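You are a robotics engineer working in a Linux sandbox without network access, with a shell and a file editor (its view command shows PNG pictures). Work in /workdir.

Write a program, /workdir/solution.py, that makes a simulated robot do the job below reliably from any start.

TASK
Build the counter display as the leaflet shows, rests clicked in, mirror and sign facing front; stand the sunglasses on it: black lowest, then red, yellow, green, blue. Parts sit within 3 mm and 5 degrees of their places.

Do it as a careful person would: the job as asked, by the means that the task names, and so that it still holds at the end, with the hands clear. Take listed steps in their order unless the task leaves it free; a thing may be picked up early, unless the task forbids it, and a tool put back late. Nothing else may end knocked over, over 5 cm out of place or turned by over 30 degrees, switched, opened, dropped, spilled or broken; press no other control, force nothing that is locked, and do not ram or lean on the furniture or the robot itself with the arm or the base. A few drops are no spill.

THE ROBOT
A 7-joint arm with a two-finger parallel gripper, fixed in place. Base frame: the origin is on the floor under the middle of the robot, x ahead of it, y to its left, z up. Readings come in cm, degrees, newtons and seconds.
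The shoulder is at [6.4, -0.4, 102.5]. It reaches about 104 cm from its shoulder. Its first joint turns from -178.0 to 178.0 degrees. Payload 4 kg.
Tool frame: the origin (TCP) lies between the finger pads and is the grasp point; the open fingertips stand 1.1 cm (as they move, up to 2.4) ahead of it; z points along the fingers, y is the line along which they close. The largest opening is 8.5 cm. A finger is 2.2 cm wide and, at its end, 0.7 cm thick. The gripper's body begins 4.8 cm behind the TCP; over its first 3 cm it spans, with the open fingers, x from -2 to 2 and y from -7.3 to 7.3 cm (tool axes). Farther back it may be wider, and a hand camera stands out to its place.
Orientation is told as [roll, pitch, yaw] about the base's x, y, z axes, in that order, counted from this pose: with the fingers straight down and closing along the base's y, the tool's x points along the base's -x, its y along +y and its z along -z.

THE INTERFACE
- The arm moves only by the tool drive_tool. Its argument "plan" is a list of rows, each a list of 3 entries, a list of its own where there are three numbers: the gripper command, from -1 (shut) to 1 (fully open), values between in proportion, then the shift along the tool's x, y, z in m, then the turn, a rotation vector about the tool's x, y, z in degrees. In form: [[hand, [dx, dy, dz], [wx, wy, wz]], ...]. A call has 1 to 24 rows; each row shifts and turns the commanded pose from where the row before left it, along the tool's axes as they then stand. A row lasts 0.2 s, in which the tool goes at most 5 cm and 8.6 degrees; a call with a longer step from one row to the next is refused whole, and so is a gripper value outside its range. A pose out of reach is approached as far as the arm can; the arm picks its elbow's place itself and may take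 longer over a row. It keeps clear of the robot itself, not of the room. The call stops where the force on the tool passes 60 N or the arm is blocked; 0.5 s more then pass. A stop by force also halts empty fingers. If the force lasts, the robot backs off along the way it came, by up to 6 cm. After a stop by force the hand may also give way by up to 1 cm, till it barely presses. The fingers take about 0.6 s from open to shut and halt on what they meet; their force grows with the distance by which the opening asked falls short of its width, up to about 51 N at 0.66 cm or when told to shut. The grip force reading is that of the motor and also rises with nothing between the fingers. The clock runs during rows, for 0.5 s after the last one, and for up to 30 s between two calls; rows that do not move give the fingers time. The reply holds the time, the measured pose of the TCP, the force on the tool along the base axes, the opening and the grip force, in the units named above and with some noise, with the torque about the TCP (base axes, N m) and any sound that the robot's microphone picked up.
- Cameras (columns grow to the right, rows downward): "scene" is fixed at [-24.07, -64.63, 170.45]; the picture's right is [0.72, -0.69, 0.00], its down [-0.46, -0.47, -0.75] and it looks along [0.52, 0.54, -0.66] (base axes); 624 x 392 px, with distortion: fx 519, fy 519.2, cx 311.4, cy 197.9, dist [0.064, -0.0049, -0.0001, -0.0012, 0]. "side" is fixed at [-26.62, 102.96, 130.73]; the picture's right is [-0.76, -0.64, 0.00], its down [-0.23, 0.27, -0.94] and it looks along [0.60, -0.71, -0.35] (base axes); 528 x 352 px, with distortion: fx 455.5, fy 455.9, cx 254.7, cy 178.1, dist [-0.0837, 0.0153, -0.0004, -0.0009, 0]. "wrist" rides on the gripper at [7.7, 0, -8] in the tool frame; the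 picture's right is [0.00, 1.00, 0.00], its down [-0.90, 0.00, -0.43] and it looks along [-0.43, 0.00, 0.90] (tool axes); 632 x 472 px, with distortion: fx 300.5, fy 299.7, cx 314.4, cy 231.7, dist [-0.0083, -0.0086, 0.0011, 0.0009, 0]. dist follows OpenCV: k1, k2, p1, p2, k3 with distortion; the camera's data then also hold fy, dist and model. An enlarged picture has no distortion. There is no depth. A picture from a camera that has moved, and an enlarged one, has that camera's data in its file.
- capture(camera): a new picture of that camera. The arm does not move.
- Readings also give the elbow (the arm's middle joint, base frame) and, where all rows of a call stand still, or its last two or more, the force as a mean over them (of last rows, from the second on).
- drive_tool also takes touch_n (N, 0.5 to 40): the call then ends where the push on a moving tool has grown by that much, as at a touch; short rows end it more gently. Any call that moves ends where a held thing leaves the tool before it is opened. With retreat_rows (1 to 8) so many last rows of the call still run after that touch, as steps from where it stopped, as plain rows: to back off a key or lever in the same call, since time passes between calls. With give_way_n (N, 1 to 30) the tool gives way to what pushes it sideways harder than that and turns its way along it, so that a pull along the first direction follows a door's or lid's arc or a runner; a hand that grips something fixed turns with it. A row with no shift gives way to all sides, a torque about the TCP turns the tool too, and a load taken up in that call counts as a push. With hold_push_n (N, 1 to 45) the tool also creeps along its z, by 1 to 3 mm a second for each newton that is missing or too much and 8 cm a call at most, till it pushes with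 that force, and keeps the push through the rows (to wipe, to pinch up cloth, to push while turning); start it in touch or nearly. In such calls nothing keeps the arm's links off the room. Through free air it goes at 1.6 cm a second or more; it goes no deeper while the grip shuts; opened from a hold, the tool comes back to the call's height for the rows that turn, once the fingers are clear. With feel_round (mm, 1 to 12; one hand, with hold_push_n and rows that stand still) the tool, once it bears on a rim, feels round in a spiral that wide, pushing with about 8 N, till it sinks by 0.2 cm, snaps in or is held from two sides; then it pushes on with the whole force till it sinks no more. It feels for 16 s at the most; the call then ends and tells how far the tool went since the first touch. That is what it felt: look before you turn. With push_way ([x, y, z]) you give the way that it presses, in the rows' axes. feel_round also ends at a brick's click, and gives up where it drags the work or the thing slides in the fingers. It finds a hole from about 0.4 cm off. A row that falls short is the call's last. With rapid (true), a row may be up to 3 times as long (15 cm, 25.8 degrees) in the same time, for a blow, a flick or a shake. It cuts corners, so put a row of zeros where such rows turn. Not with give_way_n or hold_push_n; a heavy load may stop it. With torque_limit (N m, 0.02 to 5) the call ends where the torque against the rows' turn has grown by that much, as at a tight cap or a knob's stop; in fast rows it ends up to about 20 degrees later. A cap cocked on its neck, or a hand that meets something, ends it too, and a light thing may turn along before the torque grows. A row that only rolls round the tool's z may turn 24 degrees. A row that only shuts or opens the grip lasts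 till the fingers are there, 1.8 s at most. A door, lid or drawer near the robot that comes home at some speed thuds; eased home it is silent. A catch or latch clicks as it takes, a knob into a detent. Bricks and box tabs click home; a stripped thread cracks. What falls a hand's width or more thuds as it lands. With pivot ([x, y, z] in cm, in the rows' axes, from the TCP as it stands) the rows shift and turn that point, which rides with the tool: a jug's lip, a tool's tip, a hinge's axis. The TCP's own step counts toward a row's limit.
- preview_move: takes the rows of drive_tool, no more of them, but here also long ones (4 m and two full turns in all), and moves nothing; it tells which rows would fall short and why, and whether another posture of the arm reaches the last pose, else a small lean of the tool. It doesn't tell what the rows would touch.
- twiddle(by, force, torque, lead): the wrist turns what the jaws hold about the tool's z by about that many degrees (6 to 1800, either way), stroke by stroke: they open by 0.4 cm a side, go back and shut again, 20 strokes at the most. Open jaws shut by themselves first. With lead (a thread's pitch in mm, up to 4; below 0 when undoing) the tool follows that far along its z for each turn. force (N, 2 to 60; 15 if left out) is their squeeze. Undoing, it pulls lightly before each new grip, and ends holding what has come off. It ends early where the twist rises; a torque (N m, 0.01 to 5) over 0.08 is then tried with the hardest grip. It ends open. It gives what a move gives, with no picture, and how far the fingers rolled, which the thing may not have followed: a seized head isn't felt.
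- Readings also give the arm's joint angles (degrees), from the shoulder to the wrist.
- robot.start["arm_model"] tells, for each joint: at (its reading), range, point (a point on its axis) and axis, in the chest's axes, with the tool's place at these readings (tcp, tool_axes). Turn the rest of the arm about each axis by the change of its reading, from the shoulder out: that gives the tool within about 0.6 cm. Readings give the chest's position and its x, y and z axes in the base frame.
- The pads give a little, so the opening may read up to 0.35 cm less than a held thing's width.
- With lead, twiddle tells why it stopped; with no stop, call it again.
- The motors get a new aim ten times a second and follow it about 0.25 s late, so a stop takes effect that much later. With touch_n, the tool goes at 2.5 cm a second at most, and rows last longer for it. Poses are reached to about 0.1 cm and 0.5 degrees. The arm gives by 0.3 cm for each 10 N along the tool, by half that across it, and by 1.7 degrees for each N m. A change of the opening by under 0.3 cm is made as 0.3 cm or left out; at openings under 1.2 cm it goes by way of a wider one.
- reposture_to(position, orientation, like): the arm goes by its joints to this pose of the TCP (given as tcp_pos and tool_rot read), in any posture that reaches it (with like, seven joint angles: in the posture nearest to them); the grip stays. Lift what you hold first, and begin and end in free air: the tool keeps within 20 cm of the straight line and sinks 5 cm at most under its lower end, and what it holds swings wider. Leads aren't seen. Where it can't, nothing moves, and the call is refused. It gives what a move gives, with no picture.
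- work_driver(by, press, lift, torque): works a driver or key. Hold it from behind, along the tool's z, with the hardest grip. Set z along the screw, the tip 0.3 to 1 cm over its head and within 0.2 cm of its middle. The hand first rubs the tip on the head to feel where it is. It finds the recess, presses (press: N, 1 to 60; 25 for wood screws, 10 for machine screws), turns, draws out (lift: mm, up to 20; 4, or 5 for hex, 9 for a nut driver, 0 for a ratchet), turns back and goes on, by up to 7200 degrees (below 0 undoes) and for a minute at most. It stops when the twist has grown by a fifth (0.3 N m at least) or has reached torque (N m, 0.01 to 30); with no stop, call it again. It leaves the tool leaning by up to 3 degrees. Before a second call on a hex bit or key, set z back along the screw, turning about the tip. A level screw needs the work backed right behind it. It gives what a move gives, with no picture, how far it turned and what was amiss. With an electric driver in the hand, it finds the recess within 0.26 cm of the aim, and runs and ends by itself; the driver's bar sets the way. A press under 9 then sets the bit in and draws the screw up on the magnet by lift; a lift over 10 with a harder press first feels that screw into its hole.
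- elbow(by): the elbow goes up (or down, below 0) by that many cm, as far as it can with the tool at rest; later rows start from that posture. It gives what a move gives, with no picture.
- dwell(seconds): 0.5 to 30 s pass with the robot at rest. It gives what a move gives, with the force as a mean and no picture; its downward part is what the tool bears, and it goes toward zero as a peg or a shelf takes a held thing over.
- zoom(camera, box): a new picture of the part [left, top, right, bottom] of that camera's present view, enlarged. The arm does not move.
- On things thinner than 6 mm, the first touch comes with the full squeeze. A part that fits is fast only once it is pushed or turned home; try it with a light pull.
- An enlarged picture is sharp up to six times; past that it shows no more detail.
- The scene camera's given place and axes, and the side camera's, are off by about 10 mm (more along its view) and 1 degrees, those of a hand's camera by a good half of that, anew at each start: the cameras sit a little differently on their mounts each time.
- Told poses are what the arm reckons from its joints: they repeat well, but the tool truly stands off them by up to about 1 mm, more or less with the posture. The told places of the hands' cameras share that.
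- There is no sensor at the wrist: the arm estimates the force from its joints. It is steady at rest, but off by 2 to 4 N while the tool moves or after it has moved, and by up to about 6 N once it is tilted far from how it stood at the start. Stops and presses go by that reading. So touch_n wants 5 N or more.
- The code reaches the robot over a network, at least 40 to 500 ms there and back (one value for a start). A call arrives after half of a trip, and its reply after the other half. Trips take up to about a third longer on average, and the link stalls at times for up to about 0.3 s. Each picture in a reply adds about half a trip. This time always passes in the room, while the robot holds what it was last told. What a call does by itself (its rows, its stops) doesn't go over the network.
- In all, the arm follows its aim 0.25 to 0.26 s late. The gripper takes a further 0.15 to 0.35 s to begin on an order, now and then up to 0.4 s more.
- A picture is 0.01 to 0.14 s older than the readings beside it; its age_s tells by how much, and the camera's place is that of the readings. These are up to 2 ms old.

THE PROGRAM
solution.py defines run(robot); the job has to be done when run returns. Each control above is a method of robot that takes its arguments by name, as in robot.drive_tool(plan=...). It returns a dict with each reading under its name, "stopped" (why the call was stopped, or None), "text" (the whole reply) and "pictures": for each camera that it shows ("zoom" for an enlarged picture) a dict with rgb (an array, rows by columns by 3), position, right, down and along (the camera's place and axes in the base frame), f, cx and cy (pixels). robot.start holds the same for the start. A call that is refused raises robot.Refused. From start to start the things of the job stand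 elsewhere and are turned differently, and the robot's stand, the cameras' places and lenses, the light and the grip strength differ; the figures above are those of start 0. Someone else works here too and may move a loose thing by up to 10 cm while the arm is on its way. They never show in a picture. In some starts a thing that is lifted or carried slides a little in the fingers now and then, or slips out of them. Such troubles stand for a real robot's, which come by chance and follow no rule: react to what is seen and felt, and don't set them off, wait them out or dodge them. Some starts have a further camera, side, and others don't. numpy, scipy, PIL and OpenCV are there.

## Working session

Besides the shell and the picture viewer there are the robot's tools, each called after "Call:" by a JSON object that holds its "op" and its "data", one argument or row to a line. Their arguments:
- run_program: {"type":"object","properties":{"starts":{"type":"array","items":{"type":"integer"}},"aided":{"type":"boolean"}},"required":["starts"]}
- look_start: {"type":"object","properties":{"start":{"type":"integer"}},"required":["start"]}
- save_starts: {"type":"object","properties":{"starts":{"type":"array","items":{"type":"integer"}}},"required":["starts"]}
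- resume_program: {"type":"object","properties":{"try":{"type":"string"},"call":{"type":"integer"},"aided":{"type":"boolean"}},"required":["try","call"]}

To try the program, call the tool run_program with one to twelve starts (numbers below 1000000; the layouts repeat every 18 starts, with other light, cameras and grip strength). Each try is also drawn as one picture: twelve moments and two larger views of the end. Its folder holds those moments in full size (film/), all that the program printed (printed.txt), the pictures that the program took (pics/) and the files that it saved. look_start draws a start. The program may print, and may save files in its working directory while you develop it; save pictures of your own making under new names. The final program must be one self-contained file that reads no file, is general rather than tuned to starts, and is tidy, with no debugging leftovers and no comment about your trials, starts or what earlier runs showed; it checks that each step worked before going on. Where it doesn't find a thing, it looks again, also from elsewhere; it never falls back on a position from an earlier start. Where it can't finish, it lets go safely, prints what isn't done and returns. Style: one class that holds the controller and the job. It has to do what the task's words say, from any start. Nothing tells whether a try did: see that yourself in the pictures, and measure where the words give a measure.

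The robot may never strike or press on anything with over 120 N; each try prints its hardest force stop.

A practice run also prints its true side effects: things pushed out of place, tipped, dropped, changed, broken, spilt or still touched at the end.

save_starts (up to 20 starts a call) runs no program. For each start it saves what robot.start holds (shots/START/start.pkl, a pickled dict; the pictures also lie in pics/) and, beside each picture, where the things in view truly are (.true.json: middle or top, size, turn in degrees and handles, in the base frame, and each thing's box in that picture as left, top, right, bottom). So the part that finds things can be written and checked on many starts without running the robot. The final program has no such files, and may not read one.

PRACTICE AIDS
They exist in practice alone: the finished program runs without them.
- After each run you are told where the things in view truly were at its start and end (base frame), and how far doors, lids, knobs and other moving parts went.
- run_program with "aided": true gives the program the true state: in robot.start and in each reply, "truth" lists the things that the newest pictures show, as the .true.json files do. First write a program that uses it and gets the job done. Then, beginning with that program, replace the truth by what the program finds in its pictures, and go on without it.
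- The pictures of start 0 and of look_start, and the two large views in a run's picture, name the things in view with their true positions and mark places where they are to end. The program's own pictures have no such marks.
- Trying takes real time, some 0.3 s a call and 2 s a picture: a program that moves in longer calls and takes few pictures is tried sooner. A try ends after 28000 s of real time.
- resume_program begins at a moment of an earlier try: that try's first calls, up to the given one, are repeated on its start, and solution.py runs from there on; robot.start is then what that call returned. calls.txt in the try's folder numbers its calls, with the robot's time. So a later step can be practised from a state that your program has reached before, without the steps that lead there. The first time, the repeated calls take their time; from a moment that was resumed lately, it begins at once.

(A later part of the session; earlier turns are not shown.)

Call:
{"op": "run_program", "data": {
  "starts": [49,50,51,52,53,54,55,56,57,58,59,60],
  "aided": false
}}

```text
start 49: the program ran to its end; ended at 843 s after 441 calls; force stops 0; side effects: none; picture: runs/047_start49/film.png
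truly, at the start (base frame, cm): stepped side middle [65.1, 21.2, 84.3], turned -90.0 degrees; stepped side middle [65.1, -6.2, 84.3], turned -90.0 degrees; display shelf middle [49.8, 35.5, 75.6], turned -90.0 degrees; black display sunglasses middle [68.1, -17.7, 77.3], turned -90.0 degrees; display shelf middle [55.8, 35.5, 75.6], turned -90.0 degrees; red display sunglasses middle [50.1, -17.7, 77.3], turned -90.0 degrees; display shelf middle [60.9, 32.3, 75.6], turned -87.0 degrees; yellow display sunglasses middle [74.1, -17.7, 77.3], turned -90.0 degrees; display shelf middle [67.8, 35.5, 75.6], turned -90.0 degrees; green display sunglasses middle [56.1, -17.7, 77.3], turned -90.0 degrees; display shelf middle [73.8, 35.5, 75.6], turned -90.0 degrees; blue display sunglasses middle [62.1, -17.7, 77.3], turned -90.0 degrees; display mirror middle [79.8, -21.0, 80.5], turned -90.0 degrees; name sign middle [79.8, 35.5, 76.7], turned -90.0 degrees; nose rest middle [50.3, -30.5, 77.6], turned -90.0 degrees; nose rest middle [56.3, -30.5, 77.6], turned -90.0 degrees
truly, at the end (base frame, cm): stepped side middle [65.9, 15.6, 84.7], turned -90.0 degrees; stepped side middle [66.0, -0.8, 84.7], turned -90.0 degrees; display shelf middle [55.4, 7.4, 78.8], turned -90.0 degrees; black display sunglasses middle [68.1, -17.7, 77.3], turned -90.0 degrees; display shelf middle [69.8, 7.4, 87.2], turned -90.0 degrees; red display sunglasses middle [50.1, -17.8, 77.3], turned -90.0 degrees; display shelf middle [65.0, 7.4, 84.4], turned -90.0 degrees; yellow display sunglasses middle [74.1, -17.7, 77.3], turned -90.0 degrees; display shelf middle [60.1, 7.4, 81.6], turned -90.0 degrees; green display sunglasses middle [56.1, -17.8, 77.3], turned -90.0 degrees; display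 shelf middle [74.6, 7.5, 90.0], turned -89.0 degrees; blue display sunglasses middle [62.1, -17.8, 77.3], turned -90.0 degrees; display mirror middle [79.7, -21.0, 80.5], turned -90.0 degrees; name sign middle [81.9, 34.8, 76.2], turned -90.0 degrees; nose rest middle [55.3, 7.4, 80.8], turned -89.0 degrees; nose rest middle [60.0, 7.4, 83.6], turned -89.0 degrees
Not done: sign 1, mirror 1, glasses 1, glasses 2, glasses 3, glasses 4, glasses 5
notes SLIP sign t502 | lost sign t511 | lost sign t595 | nomove sign 0 t633 | nopick sign t702 | nomove sign 0 t742 | nomove sign 0 t801 real 1474

start 50: the program ran to its end; ended at 857 s after 592 calls; force stops 0; side effects: none; picture: runs/047_start50/film.png
truly, at the start (base frame, cm): stepped side middle [50.1, 26.2, 84.3], turned -90.0 degrees; stepped side middle [50.1, -1.2, 84.3], turned -90.0 degrees; display shelf middle [34.8, 40.5, 75.6], turned -90.0 degrees; black display sunglasses middle [53.1, -12.7, 77.3], turned -90.0 degrees; display shelf middle [40.8, 40.5, 75.6], turned -90.0 degrees; red display sunglasses middle [35.1, -12.7, 77.3], turned -90.0 degrees; display shelf middle [46.8, 40.5, 75.6], turned -90.0 degrees; yellow display sunglasses middle [59.1, -12.7, 77.3], turned -90.0 degrees; display shelf middle [52.8, 40.5, 75.6], turned -90.0 degrees; green display sunglasses middle [41.1, -12.7, 77.3], turned -90.0 degrees; display shelf middle [58.8, 40.5, 75.6], turned -90.0 degrees; blue display sunglasses middle [47.1, -12.7, 77.3], turned -90.0 degrees; display mirror middle [64.8, -16.0, 80.5], turned -90.0 degrees; name sign middle [64.8, 40.5, 76.7], turned -90.0 degrees; nose rest middle [37.1, -23.5, 75.9], turned 20.0 degrees; nose rest middle [41.3, -25.5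, 77.6], turned -90.0 degrees
truly, at the end (base frame, cm): stepped side middle [51.0, 20.9, 84.7], turned -90.0 degrees; stepped side middle [50.9, 4.5, 84.7], turned -90.0 degrees; display shelf middle [45.1, 12.8, 81.6], turned -90.0 degrees; black display sunglasses middle [39.9, 12.9, 81.4], turned -90.0 degrees; display shelf middle [49.9, 12.7, 84.4], turned -90.0 degrees; red display sunglasses middle [44.7, 12.8, 84.2], turned -90.0 degrees; display shelf middle [40.4, 12.8, 78.8], turned -90.0 degrees; yellow display sunglasses middle [49.5, 12.7, 87.0], turned -90.0 degrees; display shelf middle [54.8, 12.7, 87.2], turned -90.0 degrees; green display sunglasses middle [54.4, 12.8, 89.8], turned -90.0 degrees; display shelf middle [59.5, 12.7, 90.0], turned -90.0 degrees; blue display sunglasses middle [59.0, 12.7, 92.6], turned -90.0 degrees; display mirror middle [63.0, 12.6, 95.8], turned -90.0 degrees; name sign middle [36.9, 12.8, 77.1], turned -90.0 degrees; nose rest middle [59.4, 12.7, 92.0], turned -90.0 degrees; nose rest middle [40.3, 12.8, 80.8], turned -90.0 degrees
notes nopick shelf t205 | SLIP shelf t292 | SLIP mirror t641 real 1531

start 51: the program ran to its end; ended at 975 s after 590 calls; force stops 0; side effects: none; picture: runs/047_start51/film.png
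truly, at the start (base frame, cm): stepped side middle [55.1, 26.2, 84.3], turned -90.0 degrees; stepped side middle [55.1, -1.2, 84.3], turned -90.0 degrees; display shelf middle [39.8, 40.5, 75.6], turned -90.0 degrees; black display sunglasses middle [58.1, -12.7, 77.3], turned -90.0 degrees; display shelf middle [45.8, 40.5, 75.6], turned -90.0 degrees; red display sunglasses middle [40.1, -12.7, 77.3], turned -90.0 degrees; display shelf middle [51.8, 40.5, 75.6], turned -90.0 degrees; yellow display sunglasses middle [64.1, -12.7, 77.3], turned -90.0 degrees; display shelf middle [57.8, 40.5, 75.6], turned -90.0 degrees; green display sunglasses middle [46.1, -12.7, 77.3], turned -90.0 degrees; display shelf middle [63.8, 40.5, 75.6], turned -90.0 degrees; blue display sunglasses middle [52.1, -12.7, 77.3], turned -90.0 degrees; display mirror middle [69.8, -16.0, 80.5], turned -90.0 degrees; name sign middle [69.8, 40.5, 76.7], turned -90.0 degrees; nose rest middle [40.3, -25.5, 77.6], turned -90.0 degrees; nose rest middle [45.1, -23.2, 75.9], turned -49.0 degrees
truly, at the end (base frame, cm): stepped side middle [56.2, 20.8, 84.7], turned -90.0 degrees; stepped side middle [56.2, 4.4, 84.7], turned -90.0 degrees; display shelf middle [60.0, 12.6, 87.2], turned -90.0 degrees; black display sunglasses middle [45.1, 12.3, 81.4], turned -90.0 degrees; display shelf middle [64.7, 12.6, 90.0], turned -90.0 degrees; red display sunglasses middle [50.0, 12.5, 84.2], turned -90.0 degrees; display shelf middle [45.6, 12.5, 78.8], turned -90.0 degrees; yellow display sunglasses middle [54.8, 12.5, 87.0], turned -90.0 degrees; display shelf middle [55.2, 12.5, 84.4], turned -90.0 degrees; green display sunglasses middle [59.6, 12.4, 89.8], turned -89.0 degrees; display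 shelf middle [50.4, 12.5, 81.6], turned -90.0 degrees; blue display sunglasses middle [64.3, 12.6, 92.6], turned -90.0 degrees; display mirror middle [68.2, 12.6, 95.8], turned -90.0 degrees; name sign middle [42.1, 12.6, 77.1], turned -90.0 degrees; nose rest middle [45.5, 12.5, 80.8], turned -90.0 degrees; nose rest middle [59.9, 12.6, 89.2], turned -90.0 degrees
notes unseated sign 0 False t967 real 1590

start 52: the program ran to its end; ended at 908 s after 503 calls; force stops 0; side effects: none; picture: runs/047_start52/film.png
truly, at the start (base frame, cm): stepped side middle [60.1, 26.2, 84.3], turned -90.0 degrees; stepped side middle [60.1, -1.2, 84.3], turned -90.0 degrees; display shelf middle [44.8, 40.5, 75.6], turned -90.0 degrees; black display sunglasses middle [63.1, -12.7, 77.3], turned -90.0 degrees; display shelf middle [50.8, 40.5, 75.6], turned -90.0 degrees; red display sunglasses middle [45.1, -12.7, 77.3], turned -90.0 degrees; display shelf middle [56.8, 40.5, 75.6], turned -90.0 degrees; yellow display sunglasses middle [69.1, -12.7, 77.3], turned -90.0 degrees; display shelf middle [62.8, 40.5, 75.6], turned -90.0 degrees; green display sunglasses middle [51.1, -12.7, 77.3], turned -90.0 degrees; display shelf middle [68.8, 40.5, 75.6], turned -90.0 degrees; blue display sunglasses middle [57.1, -12.7, 77.3], turned -90.0 degrees; display mirror middle [74.8, -16.0, 80.5], turned -90.0 degrees; name sign middle [74.8, 40.5, 76.7], turned -90.0 degrees; nose rest middle [45.3, -25.5, 77.6], turned -90.0 degrees; nose rest middle [51.3, -25.5, 77.6], turned -90.0 degrees
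truly, at the end (base frame, cm): stepped side middle [61.2, 20.8, 84.7], turned -90.0 degrees; stepped side middle [61.2, 4.4, 84.7], turned -90.0 degrees; display shelf middle [50.6, 12.6, 78.8], turned -90.0 degrees; black display sunglasses middle [50.1, 12.5, 81.4], turned -90.0 degrees; display shelf middle [55.4, 12.6, 81.6], turned -90.0 degrees; red display sunglasses middle [55.0, 12.5, 84.2], turned -89.0 degrees; display shelf middle [65.0, 12.6, 87.2], turned -90.0 degrees; yellow display sunglasses middle [59.8, 12.5, 87.0], turned -90.0 degrees; display shelf middle [60.2, 12.6, 84.4], turned -90.0 degrees; green display sunglasses middle [64.6, 12.5, 89.8], turned -90.0 degrees; display shelf middle [69.8, 12.6, 90.0], turned -90.0 degrees; blue display sunglasses middle [69.3, 12.7, 92.6], turned -88.0 degrees; display mirror middle [73.2, 12.6, 95.8], turned -90.0 degrees; name sign middle [47.1, 12.6, 77.1], turned -90.0 degrees; nose rest middle [50.5, 12.6, 80.8], turned -90.0 degrees; nose rest middle [55.3, 12.6, 83.6], turned -90.0 degrees
notes unseated glasses 1 False t898 real 1544

start 53: the program ran to its end; ended at 854 s after 600 calls; force stops 0; side effects: none; picture: runs/047_start53/film.png
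truly, at the start (base frame, cm): stepped side middle [60.1, 31.2, 84.3], turned -90.0 degrees; stepped side middle [60.1, 3.8, 84.3], turned -90.0 degrees; display shelf middle [44.8, 45.5, 75.6], turned -90.0 degrees; black display sunglasses middle [63.1, -7.7, 77.3], turned -90.0 degrees; display shelf middle [50.8, 45.5, 75.6], turned -90.0 degrees; red display sunglasses middle [45.1, -7.7, 77.3], turned -90.0 degrees; display shelf middle [56.8, 45.5, 75.6], turned -90.0 degrees; yellow display sunglasses middle [69.1, -7.7, 77.3], turned -90.0 degrees; display shelf middle [62.8, 45.5, 75.6], turned -90.0 degrees; green display sunglasses middle [51.1, -7.7, 77.3], turned -90.0 degrees; display shelf middle [68.8, 45.5, 75.6], turned -90.0 degrees; blue display sunglasses middle [57.1, -7.7, 77.3], turned -90.0 degrees; display mirror middle [74.8, -11.0, 80.5], turned -90.0 degrees; name sign middle [74.8, 45.5, 76.7], turned -90.0 degrees; nose rest middle [45.3, -20.5, 77.6], turned -90.0 degrees; nose rest middle [51.3, -20.5, 77.6], turned -90.0 degrees
truly, at the end (base frame, cm): stepped side middle [61.2, 25.8, 84.7], turned -90.0 degrees; stepped side middle [61.2, 9.4, 84.7], turned -90.0 degrees; display shelf middle [50.7, 17.5, 78.8], turned -90.0 degrees; black display sunglasses middle [50.2, 17.5, 81.4], turned -90.0 degrees; display shelf middle [55.4, 17.5, 81.6], turned -90.0 degrees; red display sunglasses middle [55.0, 17.5, 84.2], turned -89.0 degrees; display shelf middle [60.3, 17.5, 84.4], turned -90.0 degrees; yellow display sunglasses middle [59.8, 17.5, 87.0], turned -90.0 degrees; display shelf middle [65.1, 17.5, 87.2], turned -90.0 degrees; green display sunglasses middle [64.6, 17.5, 89.8], turned -89.0 degrees; display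 shelf middle [69.9, 17.5, 90.0], turned -90.0 degrees; blue display sunglasses middle [69.4, 17.6, 92.6], turned -89.0 degrees; display mirror middle [73.2, 17.6, 95.8], turned -90.0 degrees; name sign middle [47.2, 17.5, 77.1], turned -90.0 degrees; nose rest middle [50.6, 17.5, 80.8], turned -90.0 degrees; nose rest middle [55.3, 17.5, 83.6], turned -90.0 degrees
notes unseated glasses 1 False t846 | unseated glasses 2 False t846 real 1486

start 54: the program ran to its end; ended at 934 s after 517 calls; force stops 0; side effects: none; picture: runs/047_start54/film.png
truly, at the start (base frame, cm): stepped side middle [50.1, 21.2, 84.3], turned -90.0 degrees; stepped side middle [50.1, -6.2, 84.3], turned -90.0 degrees; display shelf middle [34.8, 35.5, 75.6], turned -90.0 degrees; black display sunglasses middle [53.1, -17.7, 77.3], turned -90.0 degrees; display shelf middle [40.8, 35.5, 75.6], turned -90.0 degrees; red display sunglasses middle [35.1, -17.7, 77.3], turned -90.0 degrees; display shelf middle [46.8, 35.5, 75.6], turned -90.0 degrees; yellow display sunglasses middle [59.1, -17.7, 77.3], turned -90.0 degrees; display shelf middle [52.8, 35.5, 75.6], turned -90.0 degrees; green display sunglasses middle [41.1, -17.7, 77.3], turned -90.0 degrees; display shelf middle [58.8, 35.5, 75.6], turned -90.0 degrees; blue display sunglasses middle [47.1, -17.7, 77.3], turned -90.0 degrees; display mirror middle [64.8, -21.0, 80.5], turned -90.0 degrees; name sign middle [64.8, 35.5, 76.7], turned -90.0 degrees; nose rest middle [35.3, -30.5, 77.6], turned -90.0 degrees; nose rest middle [41.3, -30.5, 77.6], turned -90.0 degrees
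truly, at the end (base frame, cm): stepped side middle [51.2, 15.8, 84.7], turned -90.0 degrees; stepped side middle [51.2, -0.6, 84.7], turned -90.0 degrees; display shelf middle [40.6, 7.6, 78.8], turned -90.0 degrees; black display sunglasses middle [40.1, 7.4, 81.4], turned -90.0 degrees; display shelf middle [45.4, 7.6, 81.6], turned -90.0 degrees; red display sunglasses middle [44.9, 7.5, 84.2], turned -90.0 degrees; display shelf middle [50.2, 7.6, 84.4], turned -90.0 degrees; yellow display sunglasses middle [49.7, 7.5, 87.0], turned -90.0 degrees; display shelf middle [55.0, 7.5, 87.2], turned -90.0 degrees; green display sunglasses middle [54.6, 7.5, 89.8], turned -90.0 degrees; display shelf middle [59.8, 7.5, 90.0], turned -90.0 degrees; blue display sunglasses middle [59.3, 7.6, 92.6], turned -89.0 degrees; display mirror middle [63.2, 7.6, 95.8], turned -90.0 degrees; name sign middle [37.1, 7.6, 77.1], turned -90.0 degrees; nose rest middle [40.5, 7.6, 80.8], turned -90.0 degrees; nose rest middle [45.3, 7.6, 83.6], turned -90.0 degrees
notes  real 1613

start 55: the program ran to its end; ended at 761 s after 540 calls; force stops 0; side effects: none; picture: runs/047_start55/film.png
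truly, at the start (base frame, cm): stepped side middle [55.1, 26.2, 84.3], turned -90.0 degrees; stepped side middle [55.1, -1.2, 84.3], turned -90.0 degrees; display shelf middle [39.8, 40.5, 75.6], turned -90.0 degrees; black display sunglasses middle [58.1, -12.7, 77.3], turned -90.0 degrees; display shelf middle [45.8, 40.5, 75.6], turned -90.0 degrees; red display sunglasses middle [40.1, -12.7, 77.3], turned -90.0 degrees; display shelf middle [51.8, 40.5, 75.6], turned -90.0 degrees; yellow display sunglasses middle [64.1, -12.7, 77.3], turned -90.0 degrees; display shelf middle [57.8, 40.5, 75.6], turned -90.0 degrees; green display sunglasses middle [46.1, -12.7, 77.3], turned -90.0 degrees; display shelf middle [65.1, 43.6, 75.6], turned 93.0 degrees; blue display sunglasses middle [52.1, -12.7, 77.3], turned -90.0 degrees; display mirror middle [69.8, -16.0, 80.5], turned -90.0 degrees; name sign middle [69.8, 40.5, 76.7], turned -90.0 degrees; nose rest middle [40.3, -25.5, 77.6], turned -90.0 degrees; nose rest middle [46.3, -25.5, 77.6], turned -90.0 degrees
truly, at the end (base frame, cm): stepped side middle [56.1, 20.7, 84.7], turned -90.0 degrees; stepped side middle [56.1, 4.3, 84.7], turned -90.0 degrees; display shelf middle [45.6, 12.6, 78.8], turned -90.0 degrees; black display sunglasses middle [45.1, 12.5, 81.4], turned -90.0 degrees; display shelf middle [50.4, 12.6, 81.6], turned -90.0 degrees; red display sunglasses middle [49.9, 12.6, 84.2], turned -90.0 degrees; display shelf middle [55.2, 12.5, 84.4], turned -90.0 degrees; yellow display sunglasses middle [54.7, 12.4, 87.0], turned -89.0 degrees; display shelf middle [59.9, 12.5, 87.2], turned -90.0 degrees; green display sunglasses middle [59.5, 12.5, 89.8], turned -89.0 degrees; display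 shelf middle [64.7, 12.5, 90.0], turned -90.0 degrees; blue display sunglasses middle [64.2, 12.5, 92.6], turned -89.0 degrees; display mirror middle [68.2, 12.5, 95.8], turned -90.0 degrees; name sign middle [42.0, 12.5, 77.1], turned -90.0 degrees; nose rest middle [45.5, 12.6, 80.8], turned -90.0 degrees; nose rest middle [50.3, 12.6, 83.6], turned -90.0 degrees
notes  real 1341

start 56: the program ran to its end; ended at 790 s after 557 calls; force stops 0; side effects: none; picture: runs/047_start56/film.png
truly, at the start (base frame, cm): stepped side middle [50.1, 16.2, 84.3], turned -90.0 degrees; stepped side middle [50.1, -11.2, 84.3], turned -90.0 degrees; display shelf middle [34.8, 30.5, 75.6], turned -90.0 degrees; black display sunglasses middle [53.1, -22.7, 77.3], turned -90.0 degrees; display shelf middle [40.8, 30.5, 75.6], turned -90.0 degrees; red display sunglasses middle [35.1, -22.7, 77.3], turned -90.0 degrees; display shelf middle [46.8, 30.5, 75.6], turned -90.0 degrees; yellow display sunglasses middle [59.1, -22.7, 77.3], turned -90.0 degrees; display shelf middle [52.8, 30.5, 75.6], turned -90.0 degrees; green display sunglasses middle [41.1, -22.7, 77.3], turned -90.0 degrees; display shelf middle [58.8, 30.5, 75.6], turned -90.0 degrees; blue display sunglasses middle [47.1, -22.7, 77.3], turned -90.0 degrees; display mirror middle [64.8, -26.0, 80.5], turned -90.0 degrees; name sign middle [64.8, 30.5, 76.7], turned -90.0 degrees; nose rest middle [35.3, -35.5, 77.6], turned -90.0 degrees; nose rest middle [41.3, -35.5, 77.6], turned -90.0 degrees
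truly, at the end (base frame, cm): stepped side middle [51.1, 10.7, 84.7], turned -90.0 degrees; stepped side middle [51.2, -5.7, 84.7], turned -90.0 degrees; display shelf middle [40.6, 2.5, 78.8], turned -90.0 degrees; black display sunglasses middle [40.1, 2.5, 81.4], turned -90.0 degrees; display shelf middle [45.4, 2.5, 81.6], turned -90.0 degrees; red display sunglasses middle [44.9, 2.5, 84.2], turned -89.0 degrees; display shelf middle [50.1, 2.5, 84.4], turned -90.0 degrees; yellow display sunglasses middle [49.7, 2.5, 87.0], turned -89.0 degrees; display shelf middle [55.0, 2.5, 87.2], turned -90.0 degrees; green display sunglasses middle [54.5, 2.4, 89.8], turned -89.0 degrees; display shelf middle [59.8, 2.5, 90.0], turned -90.0 degrees; blue display sunglasses middle [59.3, 2.6, 92.6], turned -89.0 degrees; display mirror middle [63.1, 2.5, 95.8], turned -90.0 degrees; name sign middle [37.1, 2.5, 77.1], turned -90.0 degrees; nose rest middle [40.5, 2.5, 80.8], turned -90.0 degrees; nose rest middle [45.3, 2.5, 83.6], turned -90.0 degrees
notes unseated sign 0 False t784 real 1367

start 57: the program ran to its end; ended at 872 s after 623 calls; force stops 0; side effects: none; picture: runs/047_start57/film.png
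truly, at the start (base frame, cm): stepped side middle [60.1, 31.2, 84.3], turned -90.0 degrees; stepped side middle [60.1, 3.8, 84.3], turned -90.0 degrees; display shelf middle [44.8, 45.5, 75.6], turned -90.0 degrees; black display sunglasses middle [63.1, -7.7, 77.3], turned -90.0 degrees; display shelf middle [50.8, 45.5, 75.6], turned -90.0 degrees; red display sunglasses middle [45.1, -7.7, 77.3], turned -90.0 degrees; display shelf middle [56.8, 45.5, 75.6], turned -90.0 degrees; yellow display sunglasses middle [69.1, -7.7, 77.3], turned -90.0 degrees; display shelf middle [62.8, 45.5, 75.6], turned -90.0 degrees; green display sunglasses middle [51.1, -7.7, 77.3], turned -90.0 degrees; display shelf middle [68.8, 45.5, 75.6], turned -90.0 degrees; blue display sunglasses middle [57.1, -7.7, 77.3], turned -90.0 degrees; display mirror middle [74.8, -11.0, 80.5], turned -90.0 degrees; name sign middle [74.8, 45.5, 76.7], turned -90.0 degrees; nose rest middle [45.3, -20.5, 77.6], turned -90.0 degrees; nose rest middle [51.3, -20.5, 77.6], turned -90.0 degrees
truly, at the end (base frame, cm): stepped side middle [61.2, 25.7, 84.7], turned -90.0 degrees; stepped side middle [61.2, 9.3, 84.7], turned -90.0 degrees; display shelf middle [50.6, 17.5, 78.8], turned -90.0 degrees; black display sunglasses middle [50.1, 17.5, 81.4], turned -90.0 degrees; display shelf middle [55.4, 17.5, 81.6], turned -90.0 degrees; red display sunglasses middle [55.0, 17.3, 84.2], turned -89.0 degrees; display shelf middle [60.2, 17.5, 84.4], turned -90.0 degrees; yellow display sunglasses middle [59.7, 17.4, 87.0], turned -90.0 degrees; display shelf middle [65.0, 17.5, 87.2], turned -90.0 degrees; green display sunglasses middle [64.5, 17.4, 89.8], turned -90.0 degrees; display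 shelf middle [69.7, 17.5, 90.0], turned -90.0 degrees; blue display sunglasses middle [69.0, 17.5, 92.6], turned -89.0 degrees; display mirror middle [73.2, 17.5, 95.8], turned -90.0 degrees; name sign middle [47.1, 17.5, 77.1], turned -90.0 degrees; nose rest middle [50.5, 17.5, 80.8], turned -90.0 degrees; nose rest middle [55.3, 17.5, 83.6], turned -91.0 degrees
notes SLIP side t121 | SLIP shelf t264 | unseated glasses 0 False t862 | unseated glasses 1 False t862 | unseated glasses 2 False t862 | unseated glasses 3 False t862 real 1586

start 58: the program ran to its end; ended at 868 s after 541 calls; force stops 0; side effects: none; picture: runs/047_start58/film.png
truly, at the start (base frame, cm): stepped side middle [50.1, 26.2, 84.3], turned -90.0 degrees; stepped side middle [50.1, -1.2, 84.3], turned -90.0 degrees; display shelf middle [34.8, 40.5, 75.6], turned -90.0 degrees; black display sunglasses middle [53.1, -12.7, 77.3], turned -90.0 degrees; display shelf middle [40.8, 40.5, 75.6], turned -90.0 degrees; red display sunglasses middle [35.1, -12.7, 77.3], turned -90.0 degrees; display shelf middle [46.8, 40.5, 75.6], turned -90.0 degrees; yellow display sunglasses middle [59.1, -12.7, 77.3], turned -90.0 degrees; display shelf middle [52.8, 40.5, 75.6], turned -90.0 degrees; green display sunglasses middle [41.1, -12.7, 77.3], turned -90.0 degrees; display shelf middle [58.8, 40.5, 75.6], turned -90.0 degrees; blue display sunglasses middle [47.1, -12.7, 77.3], turned -90.0 degrees; display mirror middle [64.8, -16.0, 80.5], turned -90.0 degrees; name sign middle [64.8, 40.5, 76.7], turned -90.0 degrees; nose rest middle [35.3, -25.5, 77.6], turned -90.0 degrees; nose rest middle [41.3, -25.5, 77.6], turned -90.0 degrees
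truly, at the end (base frame, cm): stepped side middle [51.2, 20.8, 84.7], turned -90.0 degrees; stepped side middle [51.2, 4.4, 84.7], turned -90.0 degrees; display shelf middle [40.6, 12.6, 78.8], turned -90.0 degrees; black display sunglasses middle [40.2, 12.6, 81.4], turned -90.0 degrees; display shelf middle [45.4, 12.6, 81.6], turned -90.0 degrees; red display sunglasses middle [45.0, 12.5, 84.2], turned -90.0 degrees; display shelf middle [50.1, 12.6, 84.4], turned -90.0 degrees; yellow display sunglasses middle [49.6, 12.5, 87.0], turned -90.0 degrees; display shelf middle [55.0, 12.6, 87.2], turned -90.0 degrees; green display sunglasses middle [54.6, 12.5, 89.8], turned -90.0 degrees; display shelf middle [59.8, 12.6, 90.0], turned -90.0 degrees; blue display sunglasses middle [59.4, 12.5, 92.6], turned -89.0 degrees; display mirror middle [63.2, 12.5, 95.8], turned -90.0 degrees; name sign middle [37.1, 12.6, 77.1], turned -90.0 degrees; nose rest middle [40.5, 12.6, 80.8], turned -91.0 degrees; nose rest middle [45.3, 12.6, 83.6], turned -90.0 degrees
notes  real 1504

start 59: the program ran to its end; ended at 942 s after 546 calls; force stops 0; side effects: none; picture: runs/047_start59/film.png
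truly, at the start (base frame, cm): stepped side middle [60.1, 26.2, 84.3], turned -90.0 degrees; stepped side middle [60.1, -1.2, 84.3], turned -90.0 degrees; display shelf middle [44.8, 40.5, 75.6], turned -90.0 degrees; black display sunglasses middle [63.1, -12.7, 77.3], turned -90.0 degrees; display shelf middle [50.8, 40.5, 75.6], turned -90.0 degrees; red display sunglasses middle [45.1, -12.7, 77.3], turned -90.0 degrees; display shelf middle [56.8, 40.5, 75.6], turned -90.0 degrees; yellow display sunglasses middle [69.1, -12.7, 77.3], turned -90.0 degrees; display shelf middle [62.8, 40.5, 75.6], turned -90.0 degrees; green display sunglasses middle [51.1, -12.7, 77.3], turned -90.0 degrees; display shelf middle [68.8, 40.5, 75.6], turned -90.0 degrees; blue display sunglasses middle [57.1, -12.7, 77.3], turned -90.0 degrees; display mirror middle [74.8, -16.0, 80.5], turned -90.0 degrees; name sign middle [74.8, 40.5, 76.7], turned -90.0 degrees; nose rest middle [45.3, -25.5, 77.6], turned -90.0 degrees; nose rest middle [51.3, -25.5, 77.6], turned -90.0 degrees
truly, at the end (base frame, cm): stepped side middle [61.4, 20.8, 84.7], turned -90.0 degrees; stepped side middle [61.3, 4.4, 84.7], turned -90.0 degrees; display shelf middle [55.6, 12.7, 81.6], turned -90.0 degrees; black display sunglasses middle [50.3, 12.6, 81.4], turned -90.0 degrees; display shelf middle [50.7, 12.7, 78.8], turned -90.0 degrees; red display sunglasses middle [55.1, 12.5, 84.2], turned -89.0 degrees; display shelf middle [65.2, 12.6, 87.2], turned -90.0 degrees; yellow display sunglasses middle [59.9, 12.6, 87.0], turned -90.0 degrees; display shelf middle [60.3, 12.6, 84.4], turned -90.0 degrees; green display sunglasses middle [64.7, 12.6, 89.8], turned -89.0 degrees; display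 shelf middle [69.9, 12.6, 90.0], turned -90.0 degrees; blue display sunglasses middle [69.4, 12.6, 92.6], turned -89.0 degrees; display mirror middle [73.4, 12.6, 95.8], turned -90.0 degrees; name sign middle [47.3, 12.7, 77.1], turned -90.0 degrees; nose rest middle [50.6, 12.7, 80.8], turned -90.0 degrees; nose rest middle [55.5, 12.7, 83.6], turned -90.0 degrees
notes  real 1682

start 60: the program ran to its end; ended at 793 s after 520 calls; force stops 0; side effects: none; picture: runs/047_start60/film.png
truly, at the start (base frame, cm): stepped side middle [60.1, 36.2, 84.3], turned -90.0 degrees; stepped side middle [60.1, 8.8, 84.3], turned -90.0 degrees; display shelf middle [44.8, 50.5, 75.6], turned -90.0 degrees; black display sunglasses middle [63.1, -2.7, 77.3], turned -90.0 degrees; display shelf middle [50.8, 50.5, 75.6], turned -90.0 degrees; red display sunglasses middle [45.1, -2.7, 77.3], turned -90.0 degrees; display shelf middle [56.8, 50.5, 75.6], turned -90.0 degrees; yellow display sunglasses middle [69.1, -2.7, 77.3], turned -90.0 degrees; display shelf middle [62.8, 50.5, 75.6], turned -90.0 degrees; green display sunglasses middle [51.1, -2.7, 77.3], turned -90.0 degrees; display shelf middle [68.8, 50.5, 75.6], turned -90.0 degrees; blue display sunglasses middle [57.1, -2.7, 77.3], turned -90.0 degrees; display mirror middle [74.8, -6.0, 80.5], turned -90.0 degrees; name sign middle [74.8, 50.5, 76.7], turned -90.0 degrees; nose rest middle [45.3, -15.5, 77.6], turned -90.0 degrees; nose rest middle [51.3, -15.5, 77.6], turned -90.0 degrees
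truly, at the end (base frame, cm): stepped side middle [61.2, 30.8, 84.7], turned -90.0 degrees; stepped side middle [61.2, 14.3, 84.7], turned -90.0 degrees; display shelf middle [50.6, 22.6, 78.8], turned -90.0 degrees; black display sunglasses middle [50.1, 22.6, 81.4], turned -91.0 degrees; display shelf middle [55.4, 22.5, 81.6], turned -90.0 degrees; red display sunglasses middle [54.9, 22.5, 84.2], turned -89.0 degrees; display shelf middle [60.2, 22.5, 84.4], turned -90.0 degrees; yellow display sunglasses middle [59.7, 22.5, 87.0], turned -89.0 degrees; display shelf middle [65.0, 22.6, 87.2], turned -90.0 degrees; green display sunglasses middle [64.5, 22.6, 89.8], turned -89.0 degrees; display shelf middle [69.8, 22.6, 90.0], turned -90.0 degrees; blue display sunglasses middle [69.4, 22.5, 92.6], turned -89.0 degrees; display mirror middle [73.2, 22.6, 95.8], turned -90.0 degrees; name sign middle [47.1, 22.5, 77.1], turned -90.0 degrees; nose rest middle [50.5, 22.6, 80.8], turned -90.0 degrees; nose rest middle [55.3, 22.5, 83.6], turned -90.0 degrees
notes  real 1395
```

```bash
cd /workdir; awk '/MOVE.*sign/{f=1} f' runs/047_start49/log.txt | cut -c1-220 | head -90
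```

```text
MOVE t481 c337 sign 0 from [14.55 28.00 0.10 | 0.0 -0.1 -0.1] grip 0.3 [ 0.   -2.34  2.67] dir [ 0.    0.21 -0.98] cam [-0. -1. -0.] tilts 12 0 cost 16.7 
   v61 t487 c339 q [  23   69    8   28  -16   69 -106] w 2.35
   seen sign True 0.85/0.75 130 [0.05 0.07 0.01 | 0.0 0.1 0.1] 
   ! t501.7 [79.34, 32.91, 82.38] [-0.4, -1.3, -1.0] w 0.0 ['stopped in row 6: the held thing left the tool; the commanded pose is now t']
   picked True w 0.0 F [-0.4 -1.3 -1. ]
   v62 t506 c351 q [  13   55    0   34  -24   75 -102] w 3.0
   v63 t509 c353 q [  53   46   25   62    2   49 -130] w 3.0
   v64 t511 c355 q [  65   69   36   34   14   73 -136] w 3.0
   TRAY True 0.74 805 [-0.21 -0.02 0.07 | 0.0 0.0 0.2]
  stock not sign False 0.24/0.09 192 [-0.30 0.01 -0.02 | 0.0 -0.1 -0.2] 
  search sign   v64 21s None  hunch[18.86 45.42 9.01 | -103.6 2.6 95.7]
STOCK False 3 v64
  stock sign  None 
   v65 t535 c357 q [  36   60    9   29  -16   56 -125] w 3.0
   v66 t537 c359 q [  61   66   35   36    4   49 -149] w 3.0
   v67 t538 c361 q [  60   64   33   38    2   48 -148] w 3.0
  search sign  close v67 28s None  hunch[13.55 46.01 9.98 | -69.2 9.8 -139.9]
   v68 t571 c363 q [ -6  49  18  35  -5  99 -73] w 3.0
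   v69 t574 c365 q [  38   34   20   59    6   84 -111] w 3.0
   v70 t581 c368 q [-60  22 -26  95  -9  51  41] w 3.0
   v71 t585 c370 q [ 32  28 -30  89  42  59 -77] w 3.0
   v72 t591 c373 q [ 17  52 -24  32  10  96  60] w 3.0
   v73 t595 c375 q [-28  29 -26  71  -4  74  95] w 3.0
   TRAY True 0.68 11856 [0.04 -0.05 -0.05 | 0.0 0.0 0.1]
  stock not sign False 0.24/0.11 264 [0.08 -0.32 0.02 | 0.0 -0.0 -0.4] 
  search sign   v73 64s None  hunch[15.44 45.42 8.13 | -74.7 0.2 -107.5]
STOCK False 9 v73
  stock sign  None 
   v74 t628 c377 q [ 15  63 -23  34  -2  58  65] w 3.0
   v75 t631 c379 q [46 59  6 38 23 58 38] w 3.0
   v76 t633 c381 q [50 65  9 27 27 67 39] w 3.0
  search sign  close v76 36s None  hunch[15.52 45.18 9.62 | -42.3 -22.4 -151.6]
NO MOVE ('sign', 0)
   v77 t670 c384 q [ -2  51  34  33 -17 101 -68] w 3.0
   v78 t673 c386 q [  47   36   39   61   -5   83 -104] w 3.0
   v79 t677 c388 q [-67  24 -37  94  -2  51  35] w 3.0
   v80 t682 c390 q [ 29  30 -35  88  44  60 -79] w 3.0
   v81 t689 c393 q [ 10  56 -57  33  38  99  50] w 3.0
   v82 t695 c396 q [-25  28 -20  71  -7  75  98] w 3.0
   TRAY True 0.68 11119 [-0.01 -0.02 -0.02 | 0.0 0.0 -0.0]
STOCK True 6 v82
  stock sign  [14.57 28.01 0.10 | -0.0 0.1 0.1] 
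MOVE t695 c396 sign 0 from [14.57 28.01 0.10 | -0.0 0.1 0.1] grip 0.3 [ 0.   -2.19  2.71] dir [ 0.    0.41 -0.91] cam [0. 1. 0.] tilts 9 0 cost 16.3 
   v83 t702 c398 q [ 11  71 -19  29  -4  66  79] w 2.28
   seen sign False 0.22/0.12 129 [0.69 -0.05 0.01 | -0.0 0.3 1.7] 
   picked False w 2.28 F [-0.1  0.  -0.5]
   v84 t705 c401 q [  5  55 -18  40  -4  71  75] w 2.28
   v85 t708 c403 q [39 38  6 75 21 42 43] w 2.28
   v86 t710 c405 q [54 54 14 50 31 68 40] w 2.28
   TRAY True 0.67 1492 [-0.05 0.05 0.03 | 0.0 0.0 0.0]
  stock not sign False 0.24/0.07 215 [-0.34 0.04 -0.01 | -0.0 -0.2 0.2] 
  stock not sign False 0.24/0.07 215 [-0.27 -0.00 -0.00 | 0.0 -0.1 0.3] 
  search sign   v86 30s [16.33 27.26 -0.13 | 3.7 28.9 3.2]  hunch[16.33 27.26 -0.13 | 3.7 28.9 3.2]
STOCK True 3 v86
  stock sign  [16.33 27.26 -0.13 | 3.7 28.9 3.2] 
   v87 t738 c407 q [ 15  60 -11  38   3  65  69] w 2.28
   v88 t740 c409 q [33 48  7 69 18 36 48] w 2.28
   v89 t742 c411 q [49 65 18 40 28 67 46] w 2.28
  search sign  close v89 25s [16.15 27.22 0.02 | 2.6 34.0 1.8]  hunch[16.15 27.22 0.02 | 2.6 34.0 1.8]
NO MOVE ('sign', 0)
   v90 t777 c414 q [  0  52  40  34 -21 101 -67] w 2.28
   v91 t780 c416 q [ 51  38  49  61 -12  84 -99] w 2.28
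   v92 t785 c418 q [-52  21 -14  94 -16  52  47] w 2.28
   v93 t789 c420 q [ 36  28 -23  88  37  57 -74] w 2.28
   v94 t795 c423 q [ 12  54 -47  33  30  97  53] w 2.28
   v95 t801 c426 q [-27  28 -24  71  -4  74  96] w 2.28
   TRAY True 0.69 11134 [0.06 -0.05 -0.04 | 0.0 0.0 -0.0]
STOCK True 6 v95
NO MOVE ('sign', 0)
   v96 t817 c429 q [ -5  50  22  34  -8 100 -71] w 2.28
   v97 t820 c431 q [  41   35   25   59    3   84 -109] w 2.28
   v98 t825 c433 q [-67  24 -37  94  -3  50  35] w 2.28
   v99 t829 c435 q [ 28  30 -36  88  44  61 -78] w 2.28
   v100 t836 c438 q [ 17  51 -23  33  10  95  60] w 2.28
   v101 t839 c440 q [-29  29 -28  72  -3  74  95] w 2.28
   TRAY True 0.68 11174 [0.00 -0.01 0.01 | 0.0 0.0 -0.0]
STOCK True 6 v101
```

```bash
cd /workdir && awk '/MOVE.*glasses 4/{f=1} f' runs/047_start57/log.txt | cut -c1-200 | grep -v "far " | head -90
```

```text
MOVE t809 c581 glasses 4 from [-3.28 -25.18 -0.03 | -0.0 3.4 -0.3] grip 0.4 [-0.23  3.    4.52] dir [ 0.  0. -1.] cam [-0. -1.  0.] tilts 2 7 cost 9.3 
   v108 t813 c583 q [  5  39  17  86 -12  58 -80] w 1.96
   seen glasses True 0.65/0.15 390 [0.23 0.11 0.02 | -0.0 0.1 0.1] 
   picked True w 0.44 F [ 0.2 -1.1 -0.1]
   v109 t823 c588 q [  25   46   18   44  -12   84 -107] w 0.44
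   disp True 0.67 2115 [-0.04 -0.06 0.06 | 0.0 0.0 0.1]
   held True 0.63/0.32 0.66/0.39 490  [0.01 -0.25 0.07 | -1.3 0.7 -1.0] 
   v110 t826 c592 q [  25   46   17   48  -12   80 -106] w 0.44
   disp True 0.67 2165 [0.01 0.02 0.01 | 0.0 0.0 0.0]
   held True 0.63/0.37 0.64/0.38 528  [-0.03 -0.09 0.04 | -0.5 0.4 -0.8] 
   lowered left -0.24 F [1.3 1.  7.5] lat [-0.07  0.06]
   v111 t854 c602 q [  26   42   18   52  -11   78 -105] w 1.28
   disp True 0.69 2238 [0.01 -0.00 -0.01 | 0.0 0.0 -0.0]
   seated True 0.55/0.36 626 [-0.05 -0.04 -0.02 | -0.4 2.3 1.0] 
   v112 t857 c606 q [  4  25  11  61 -27  91 -86] w 1.28
   v113 t860 c608 q [  53    9   13   91   21   64 -135] w 1.28
   v114 t862 c610 q [  45   40   14   38   11  103 -120] w 1.28
   disp True 0.66 2752 [0.01 0.02 -0.07 | 0.0 0.0 -0.0]
   seated True 0.78/0.67 165 [0.05 -0.02 0.02 | 0.1 0.0 -0.0] 
   seated True 0.67/0.62 477 [-0.00 0.01 0.09 | 0.1 -0.1 -0.1] 
   seated False 0.55/0.24 493 [0.23 0.09 0.94 | 0.5 -0.9 1.1] 
   v115 t862 c611 q [  45   40   14   38   11  103 -120] w 1.28
   disp True 0.73 2519 [-0.05 0.02 0.00 | 0.0 0.0 -0.1]
   seated True 0.59/0.32 775 [0.04 -0.05 0.05 | -0.8 2.6 -0.0] 
   seated False 0.65/0.34 510 [0.19 -0.23 0.04 | -0.6 0.5 0.3] 
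   v116 t862 c614 q [  45   40   14   38   11  103 -120] w 1.28
   disp True 0.71 3347 [0.01 -0.01 -0.04 | 0.0 0.0 0.0]
   seated True 0.65/0.40 763 [0.11 -0.12 0.06 | 0.1 1.3 0.1] 
   seated False 0.66/0.43 525 [0.15 -0.23 0.05 | -0.1 0.5 -0.3] 
   v117 t862 c617 q [  45   40   14   38   11  103 -120] w 1.28
   disp True 0.67 4087 [-0.00 -0.00 0.01 | 0.0 0.0 0.0]
   seated True 0.64/0.41 742 [0.00 -0.12 0.04 | -0.2 2.0 -0.2] 
   seated False 0.61/0.42 569 [-0.04 -0.11 0.23 | 1.0 2.1 0.5] 
   v118 t862 c620 q [  45   40   14   38   11  103 -120] w 1.28
   disp True 0.68 3339 [-0.01 0.00 0.03 | 0.0 0.0 0.0]
   seated True 0.62/0.43 751 [0.05 -0.11 0.04 | -0.3 1.8 -0.3] 
   seated True 0.64/0.46 592 [-0.15 -0.01 0.10 | -0.3 2.9 1.2] 
```

View /workdir/runs/047_start49/film.png

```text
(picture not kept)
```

```bash
cd /workdir && awk '$1>=337 && $1<=351' runs/047_start49/moves.txt | cut -c1-200; for r in runs/0{34,42,47}_start*; do grep -A5 "MOVE.*sign 0" $r/log.txt | grep -E "MOVE|picked|stopp" | cut -c1-170 | sed "s|^|${r#runs/} |" | sed -e 's/from \[[^]]*\]//' ; done | grep -E "MOVE" | awk '{print $1,$3,$9,$10,$11,$12,$13,$14,$15,$16,$17,$18,$19,$20,$21,$22,$23,$24,$25,$26,$27}' | head -50
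```

```text
338 drive_ 22 t487.3 [78.21, 31.78, 84.56] [-12.3, -11.9, 92.3] F [-0.5, -0.6, -2.2] w 2.35 
340 drive_ 8 touch_n t490.5 [79.4, 32.86, 79.27] [-12.4, -11.9, 92.9] F [0.8, 0.1, -0.3] w 2.35 
341 drive_ 2 t491.5 [79.4, 32.86, 79.28] [-12.0, -11.7, 92.3] F [1.7, -0.2, -1.4] w 2.35 
342 drive_ 2 t492.5 [79.36, 32.91, 79.23] [-12.4, -11.5, 92.6] F [0.4, 0.2, -1.5] w 2.4 
343 drive_ 2 t493.9 [79.24, 32.88, 79.21] [-11.7, -11.6, 92.3] F [2.2, 2.3, -1.4] w 0.36 
344 drive_ 5 touch_n t495.5 [78.94, 32.89, 79.24] [-10.8, -11.6, 92.3] F [5.7, 4.1, -8.5] w 0.36 
345 drive_ 6 touch_n t497.3 [78.68, 33.16, 80.1] [-12.0, -7.6, 91.9] F [0.6, 4.7, -8.9] w 0.36 
346 drive_ 10 touch_n t499.9 [78.67, 32.78, 79.85] [-12.3, -14.8, 93.3] F [1.2, 3.3, -7.5] w 0.31 
347 drive_ 10 touch_n t501.7 [79.34, 32.91, 82.38] [-13.8, -11.5, 92.7] F [-0.4, -1.3, -1.0] w 0.0 stopped in row 6: the held thing left the tool; th
348 drive_ 2 t503.1 [79.36, 32.9, 82.36] [-13.8, -11.5, 92.7] F [-1.2, -1.3, -1.3] w 3.0 
349 drive_ 4 t504.5 [79.35, 32.93, 87.35] [-13.8, -11.5, 92.6] F [0.1, 0.5, -2.7] w 3.0 
350 drive_ 7 t506.5 [75.81, 28.47, 99.48] [-10.1, -26.9, 90.2] F [0.7, 0.7, -2.3] w 3.0 
034_start19 t586 [ 0. -2.34 2.67] dir [ 0. 0.21 -0.98] cam [-0. -1. -0.] tilts 9 0 cost 11.8 
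034_start21 t523 [ 0. -4.84 2.67] dir [ 0. 0.21 -0.98] cam [0. 1. 0.] tilts 9 0 cost 14.9 
034_start23 t610 [ 0. -2.34 2.67] dir [ 0. 0.21 -0.98] cam [-0. -1. -0.] tilts 9 0 cost 11.4 
034_start26 t667 [ 0. -2.34 2.67] dir [ 0. 0.21 -0.98] cam [-0. -1. -0.] tilts 9 0 cost 11.3 
034_start28 t500 [ 0. -2.34 2.67] dir [ 0. 0.21 -0.98] cam [-0. -1. -0.] tilts 9 0 cost 13.5 
034_start30 t450 [ 0. -2.34 2.67] dir [ 0. 0.21 -0.98] cam [-0. -1. -0.] tilts 9 0 cost 11.7 
034_start31 t483 [ 0. -2.34 2.67] dir [ 0. 0.21 -0.98] cam [-0. -1. -0.] tilts 12 0 cost 17.2 
034_start32 t1089 [ 0. -2.34 2.67] dir [ 0. 0.21 -0.98] cam [-0. -1. -0.] tilts 9 0 cost 12.0 
034_start33 t910 [ 0. -2.34 2.67] dir [ 0. 0.21 -0.98] cam [-0. -1. -0.] tilts 9 0 cost 10.8 
034_start34 t597 [ 0. -2.34 2.67] dir [ 0. 0.21 -0.98] cam [-0. -1. -0.] tilts 9 0 cost 14.1 
034_start35 t685 [ 0. -4.84 2.67] dir [ 0. 0.21 -0.98] cam [-0. -1. -0.] tilts 9 0 cost 15.3 
042_start38 t1000 [ 0. -2.34 2.67] dir [ 0. 0.21 -0.98] cam [-0. -1. -0.] tilts 9 0 cost 11.6 
042_start39 t688 [ 0. -4.84 2.67] dir [ 0. 0.21 -0.98] cam [0. 1. 0.] tilts 9 0 cost 14.9 
042_start39 t712 [ 0. -2.19 2.71] dir [ 0. 0.41 -0.91] cam [0. 1. 0.] tilts 6 0 cost 11.7 
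042_start40 t856 [ 0. -2.34 2.67] dir [ 0. 0.21 -0.98] cam [-0. -1. -0.] tilts 9 0 cost 10.6 
042_start41 t722 [ 0. -2.34 2.67] dir [ 0. 0.21 -0.98] cam [-0. -1. -0.] tilts 9 0 cost 11.6 
042_start42 t556 [ 0. -2.19 2.71] dir [ 0. 0.41 -0.91] cam [0. 1. 0.] tilts 12 0 cost 19.8 
042_start43 t994 [ 0. -2.34 2.67] dir [ 0. 0.21 -0.98] cam [-0. -1. -0.] tilts 9 0 cost 13.2 
042_start44 t614 [ 0. -2.34 2.67] dir [ 0. 0.21 -0.98] cam [-0. -1. -0.] tilts 9 0 cost 12.1 
042_start45 t720 [ 0. -2.34 2.67] dir [ 0. 0.21 -0.98] cam [-0. -1. -0.] tilts 9 0 cost 11.8 
042_start46 t528 [ 0. -2.34 2.67] dir [ 0. 0.21 -0.98] cam [-0. -1. -0.] tilts 9 0 cost 12.3 
042_start47 t1042 [ 0. -2.34 2.67] dir [ 0. 0.21 -0.98] cam [-0. -1. -0.] tilts 9 0 cost 10.3 
042_start48 t517 [ 0. -2.34 2.67] dir [ 0. 0.21 -0.98] cam [-0. -1. -0.] tilts 9 0 cost 12.0 
047_start49 t481 [ 0. -2.34 2.67] dir [ 0. 0.21 -0.98] cam [-0. -1. -0.] tilts 12 0 cost 16.7 
047_start49 t695 [ 0. -2.19 2.71] dir [ 0. 0.41 -0.91] cam [0. 1. 0.] tilts 9 0 cost 16.3 
047_start50 t600 [ 0. -2.34 2.67] dir [ 0. 0.21 -0.98] cam [-0. -1. -0.] tilts 9 0 cost 11.3 
047_start51 t688 [ 0. -2.34 2.67] dir [ 0. 0.21 -0.98] cam [-0. -1. -0.] tilts 9 0 cost 11.7 
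047_start52 t599 [ 0. -2.34 2.67] dir [ 0. 0.21 -0.98] cam [-0. -1. -0.] tilts 9 0 cost 11.8 
047_start53 t608 [ 0. -4.84 2.67] dir [ 0. 0.21 -0.98] cam [-0. -1. -0.] tilts 9 0 cost 14.8 
047_start54 t602 [0. 2.34 2.67] dir [ 0. -0.21 -0.98] cam [ 0. 1. -0.] tilts 9 0 cost 11.8 
047_start55 t529 [ 0. -2.34 2.67] dir [ 0. 0.21 -0.98] cam [-0. -1. -0.] tilts 9 0 cost 12.8 
047_start56 t560 [ 0. -2.34 2.67] dir [ 0. 0.21 -0.98] cam [-0. -1. -0.] tilts 9 0 cost 11.6 
047_start57 t611 [ 0. -4.84 2.67] dir [ 0. 0.21 -0.98] cam [0. 1. 0.] tilts 9 0 cost 15.6 
047_start58 t592 [0. 5. 2.65] dir [ 0. 0. -1.] cam [0. 1. 0.] tilts 9 0 cost 12.4  
047_start59 t643 [ 0. -2.34 2.67] dir [ 0. 0.21 -0.98] cam [-0. -1. -0.] tilts 9 0 cost 14.0 
047_start60 t525 [ 0. -2.19 2.71] dir [ 0. 0.41 -0.91] cam [0. 1. 0.] tilts 12 0 cost 20.4 
```

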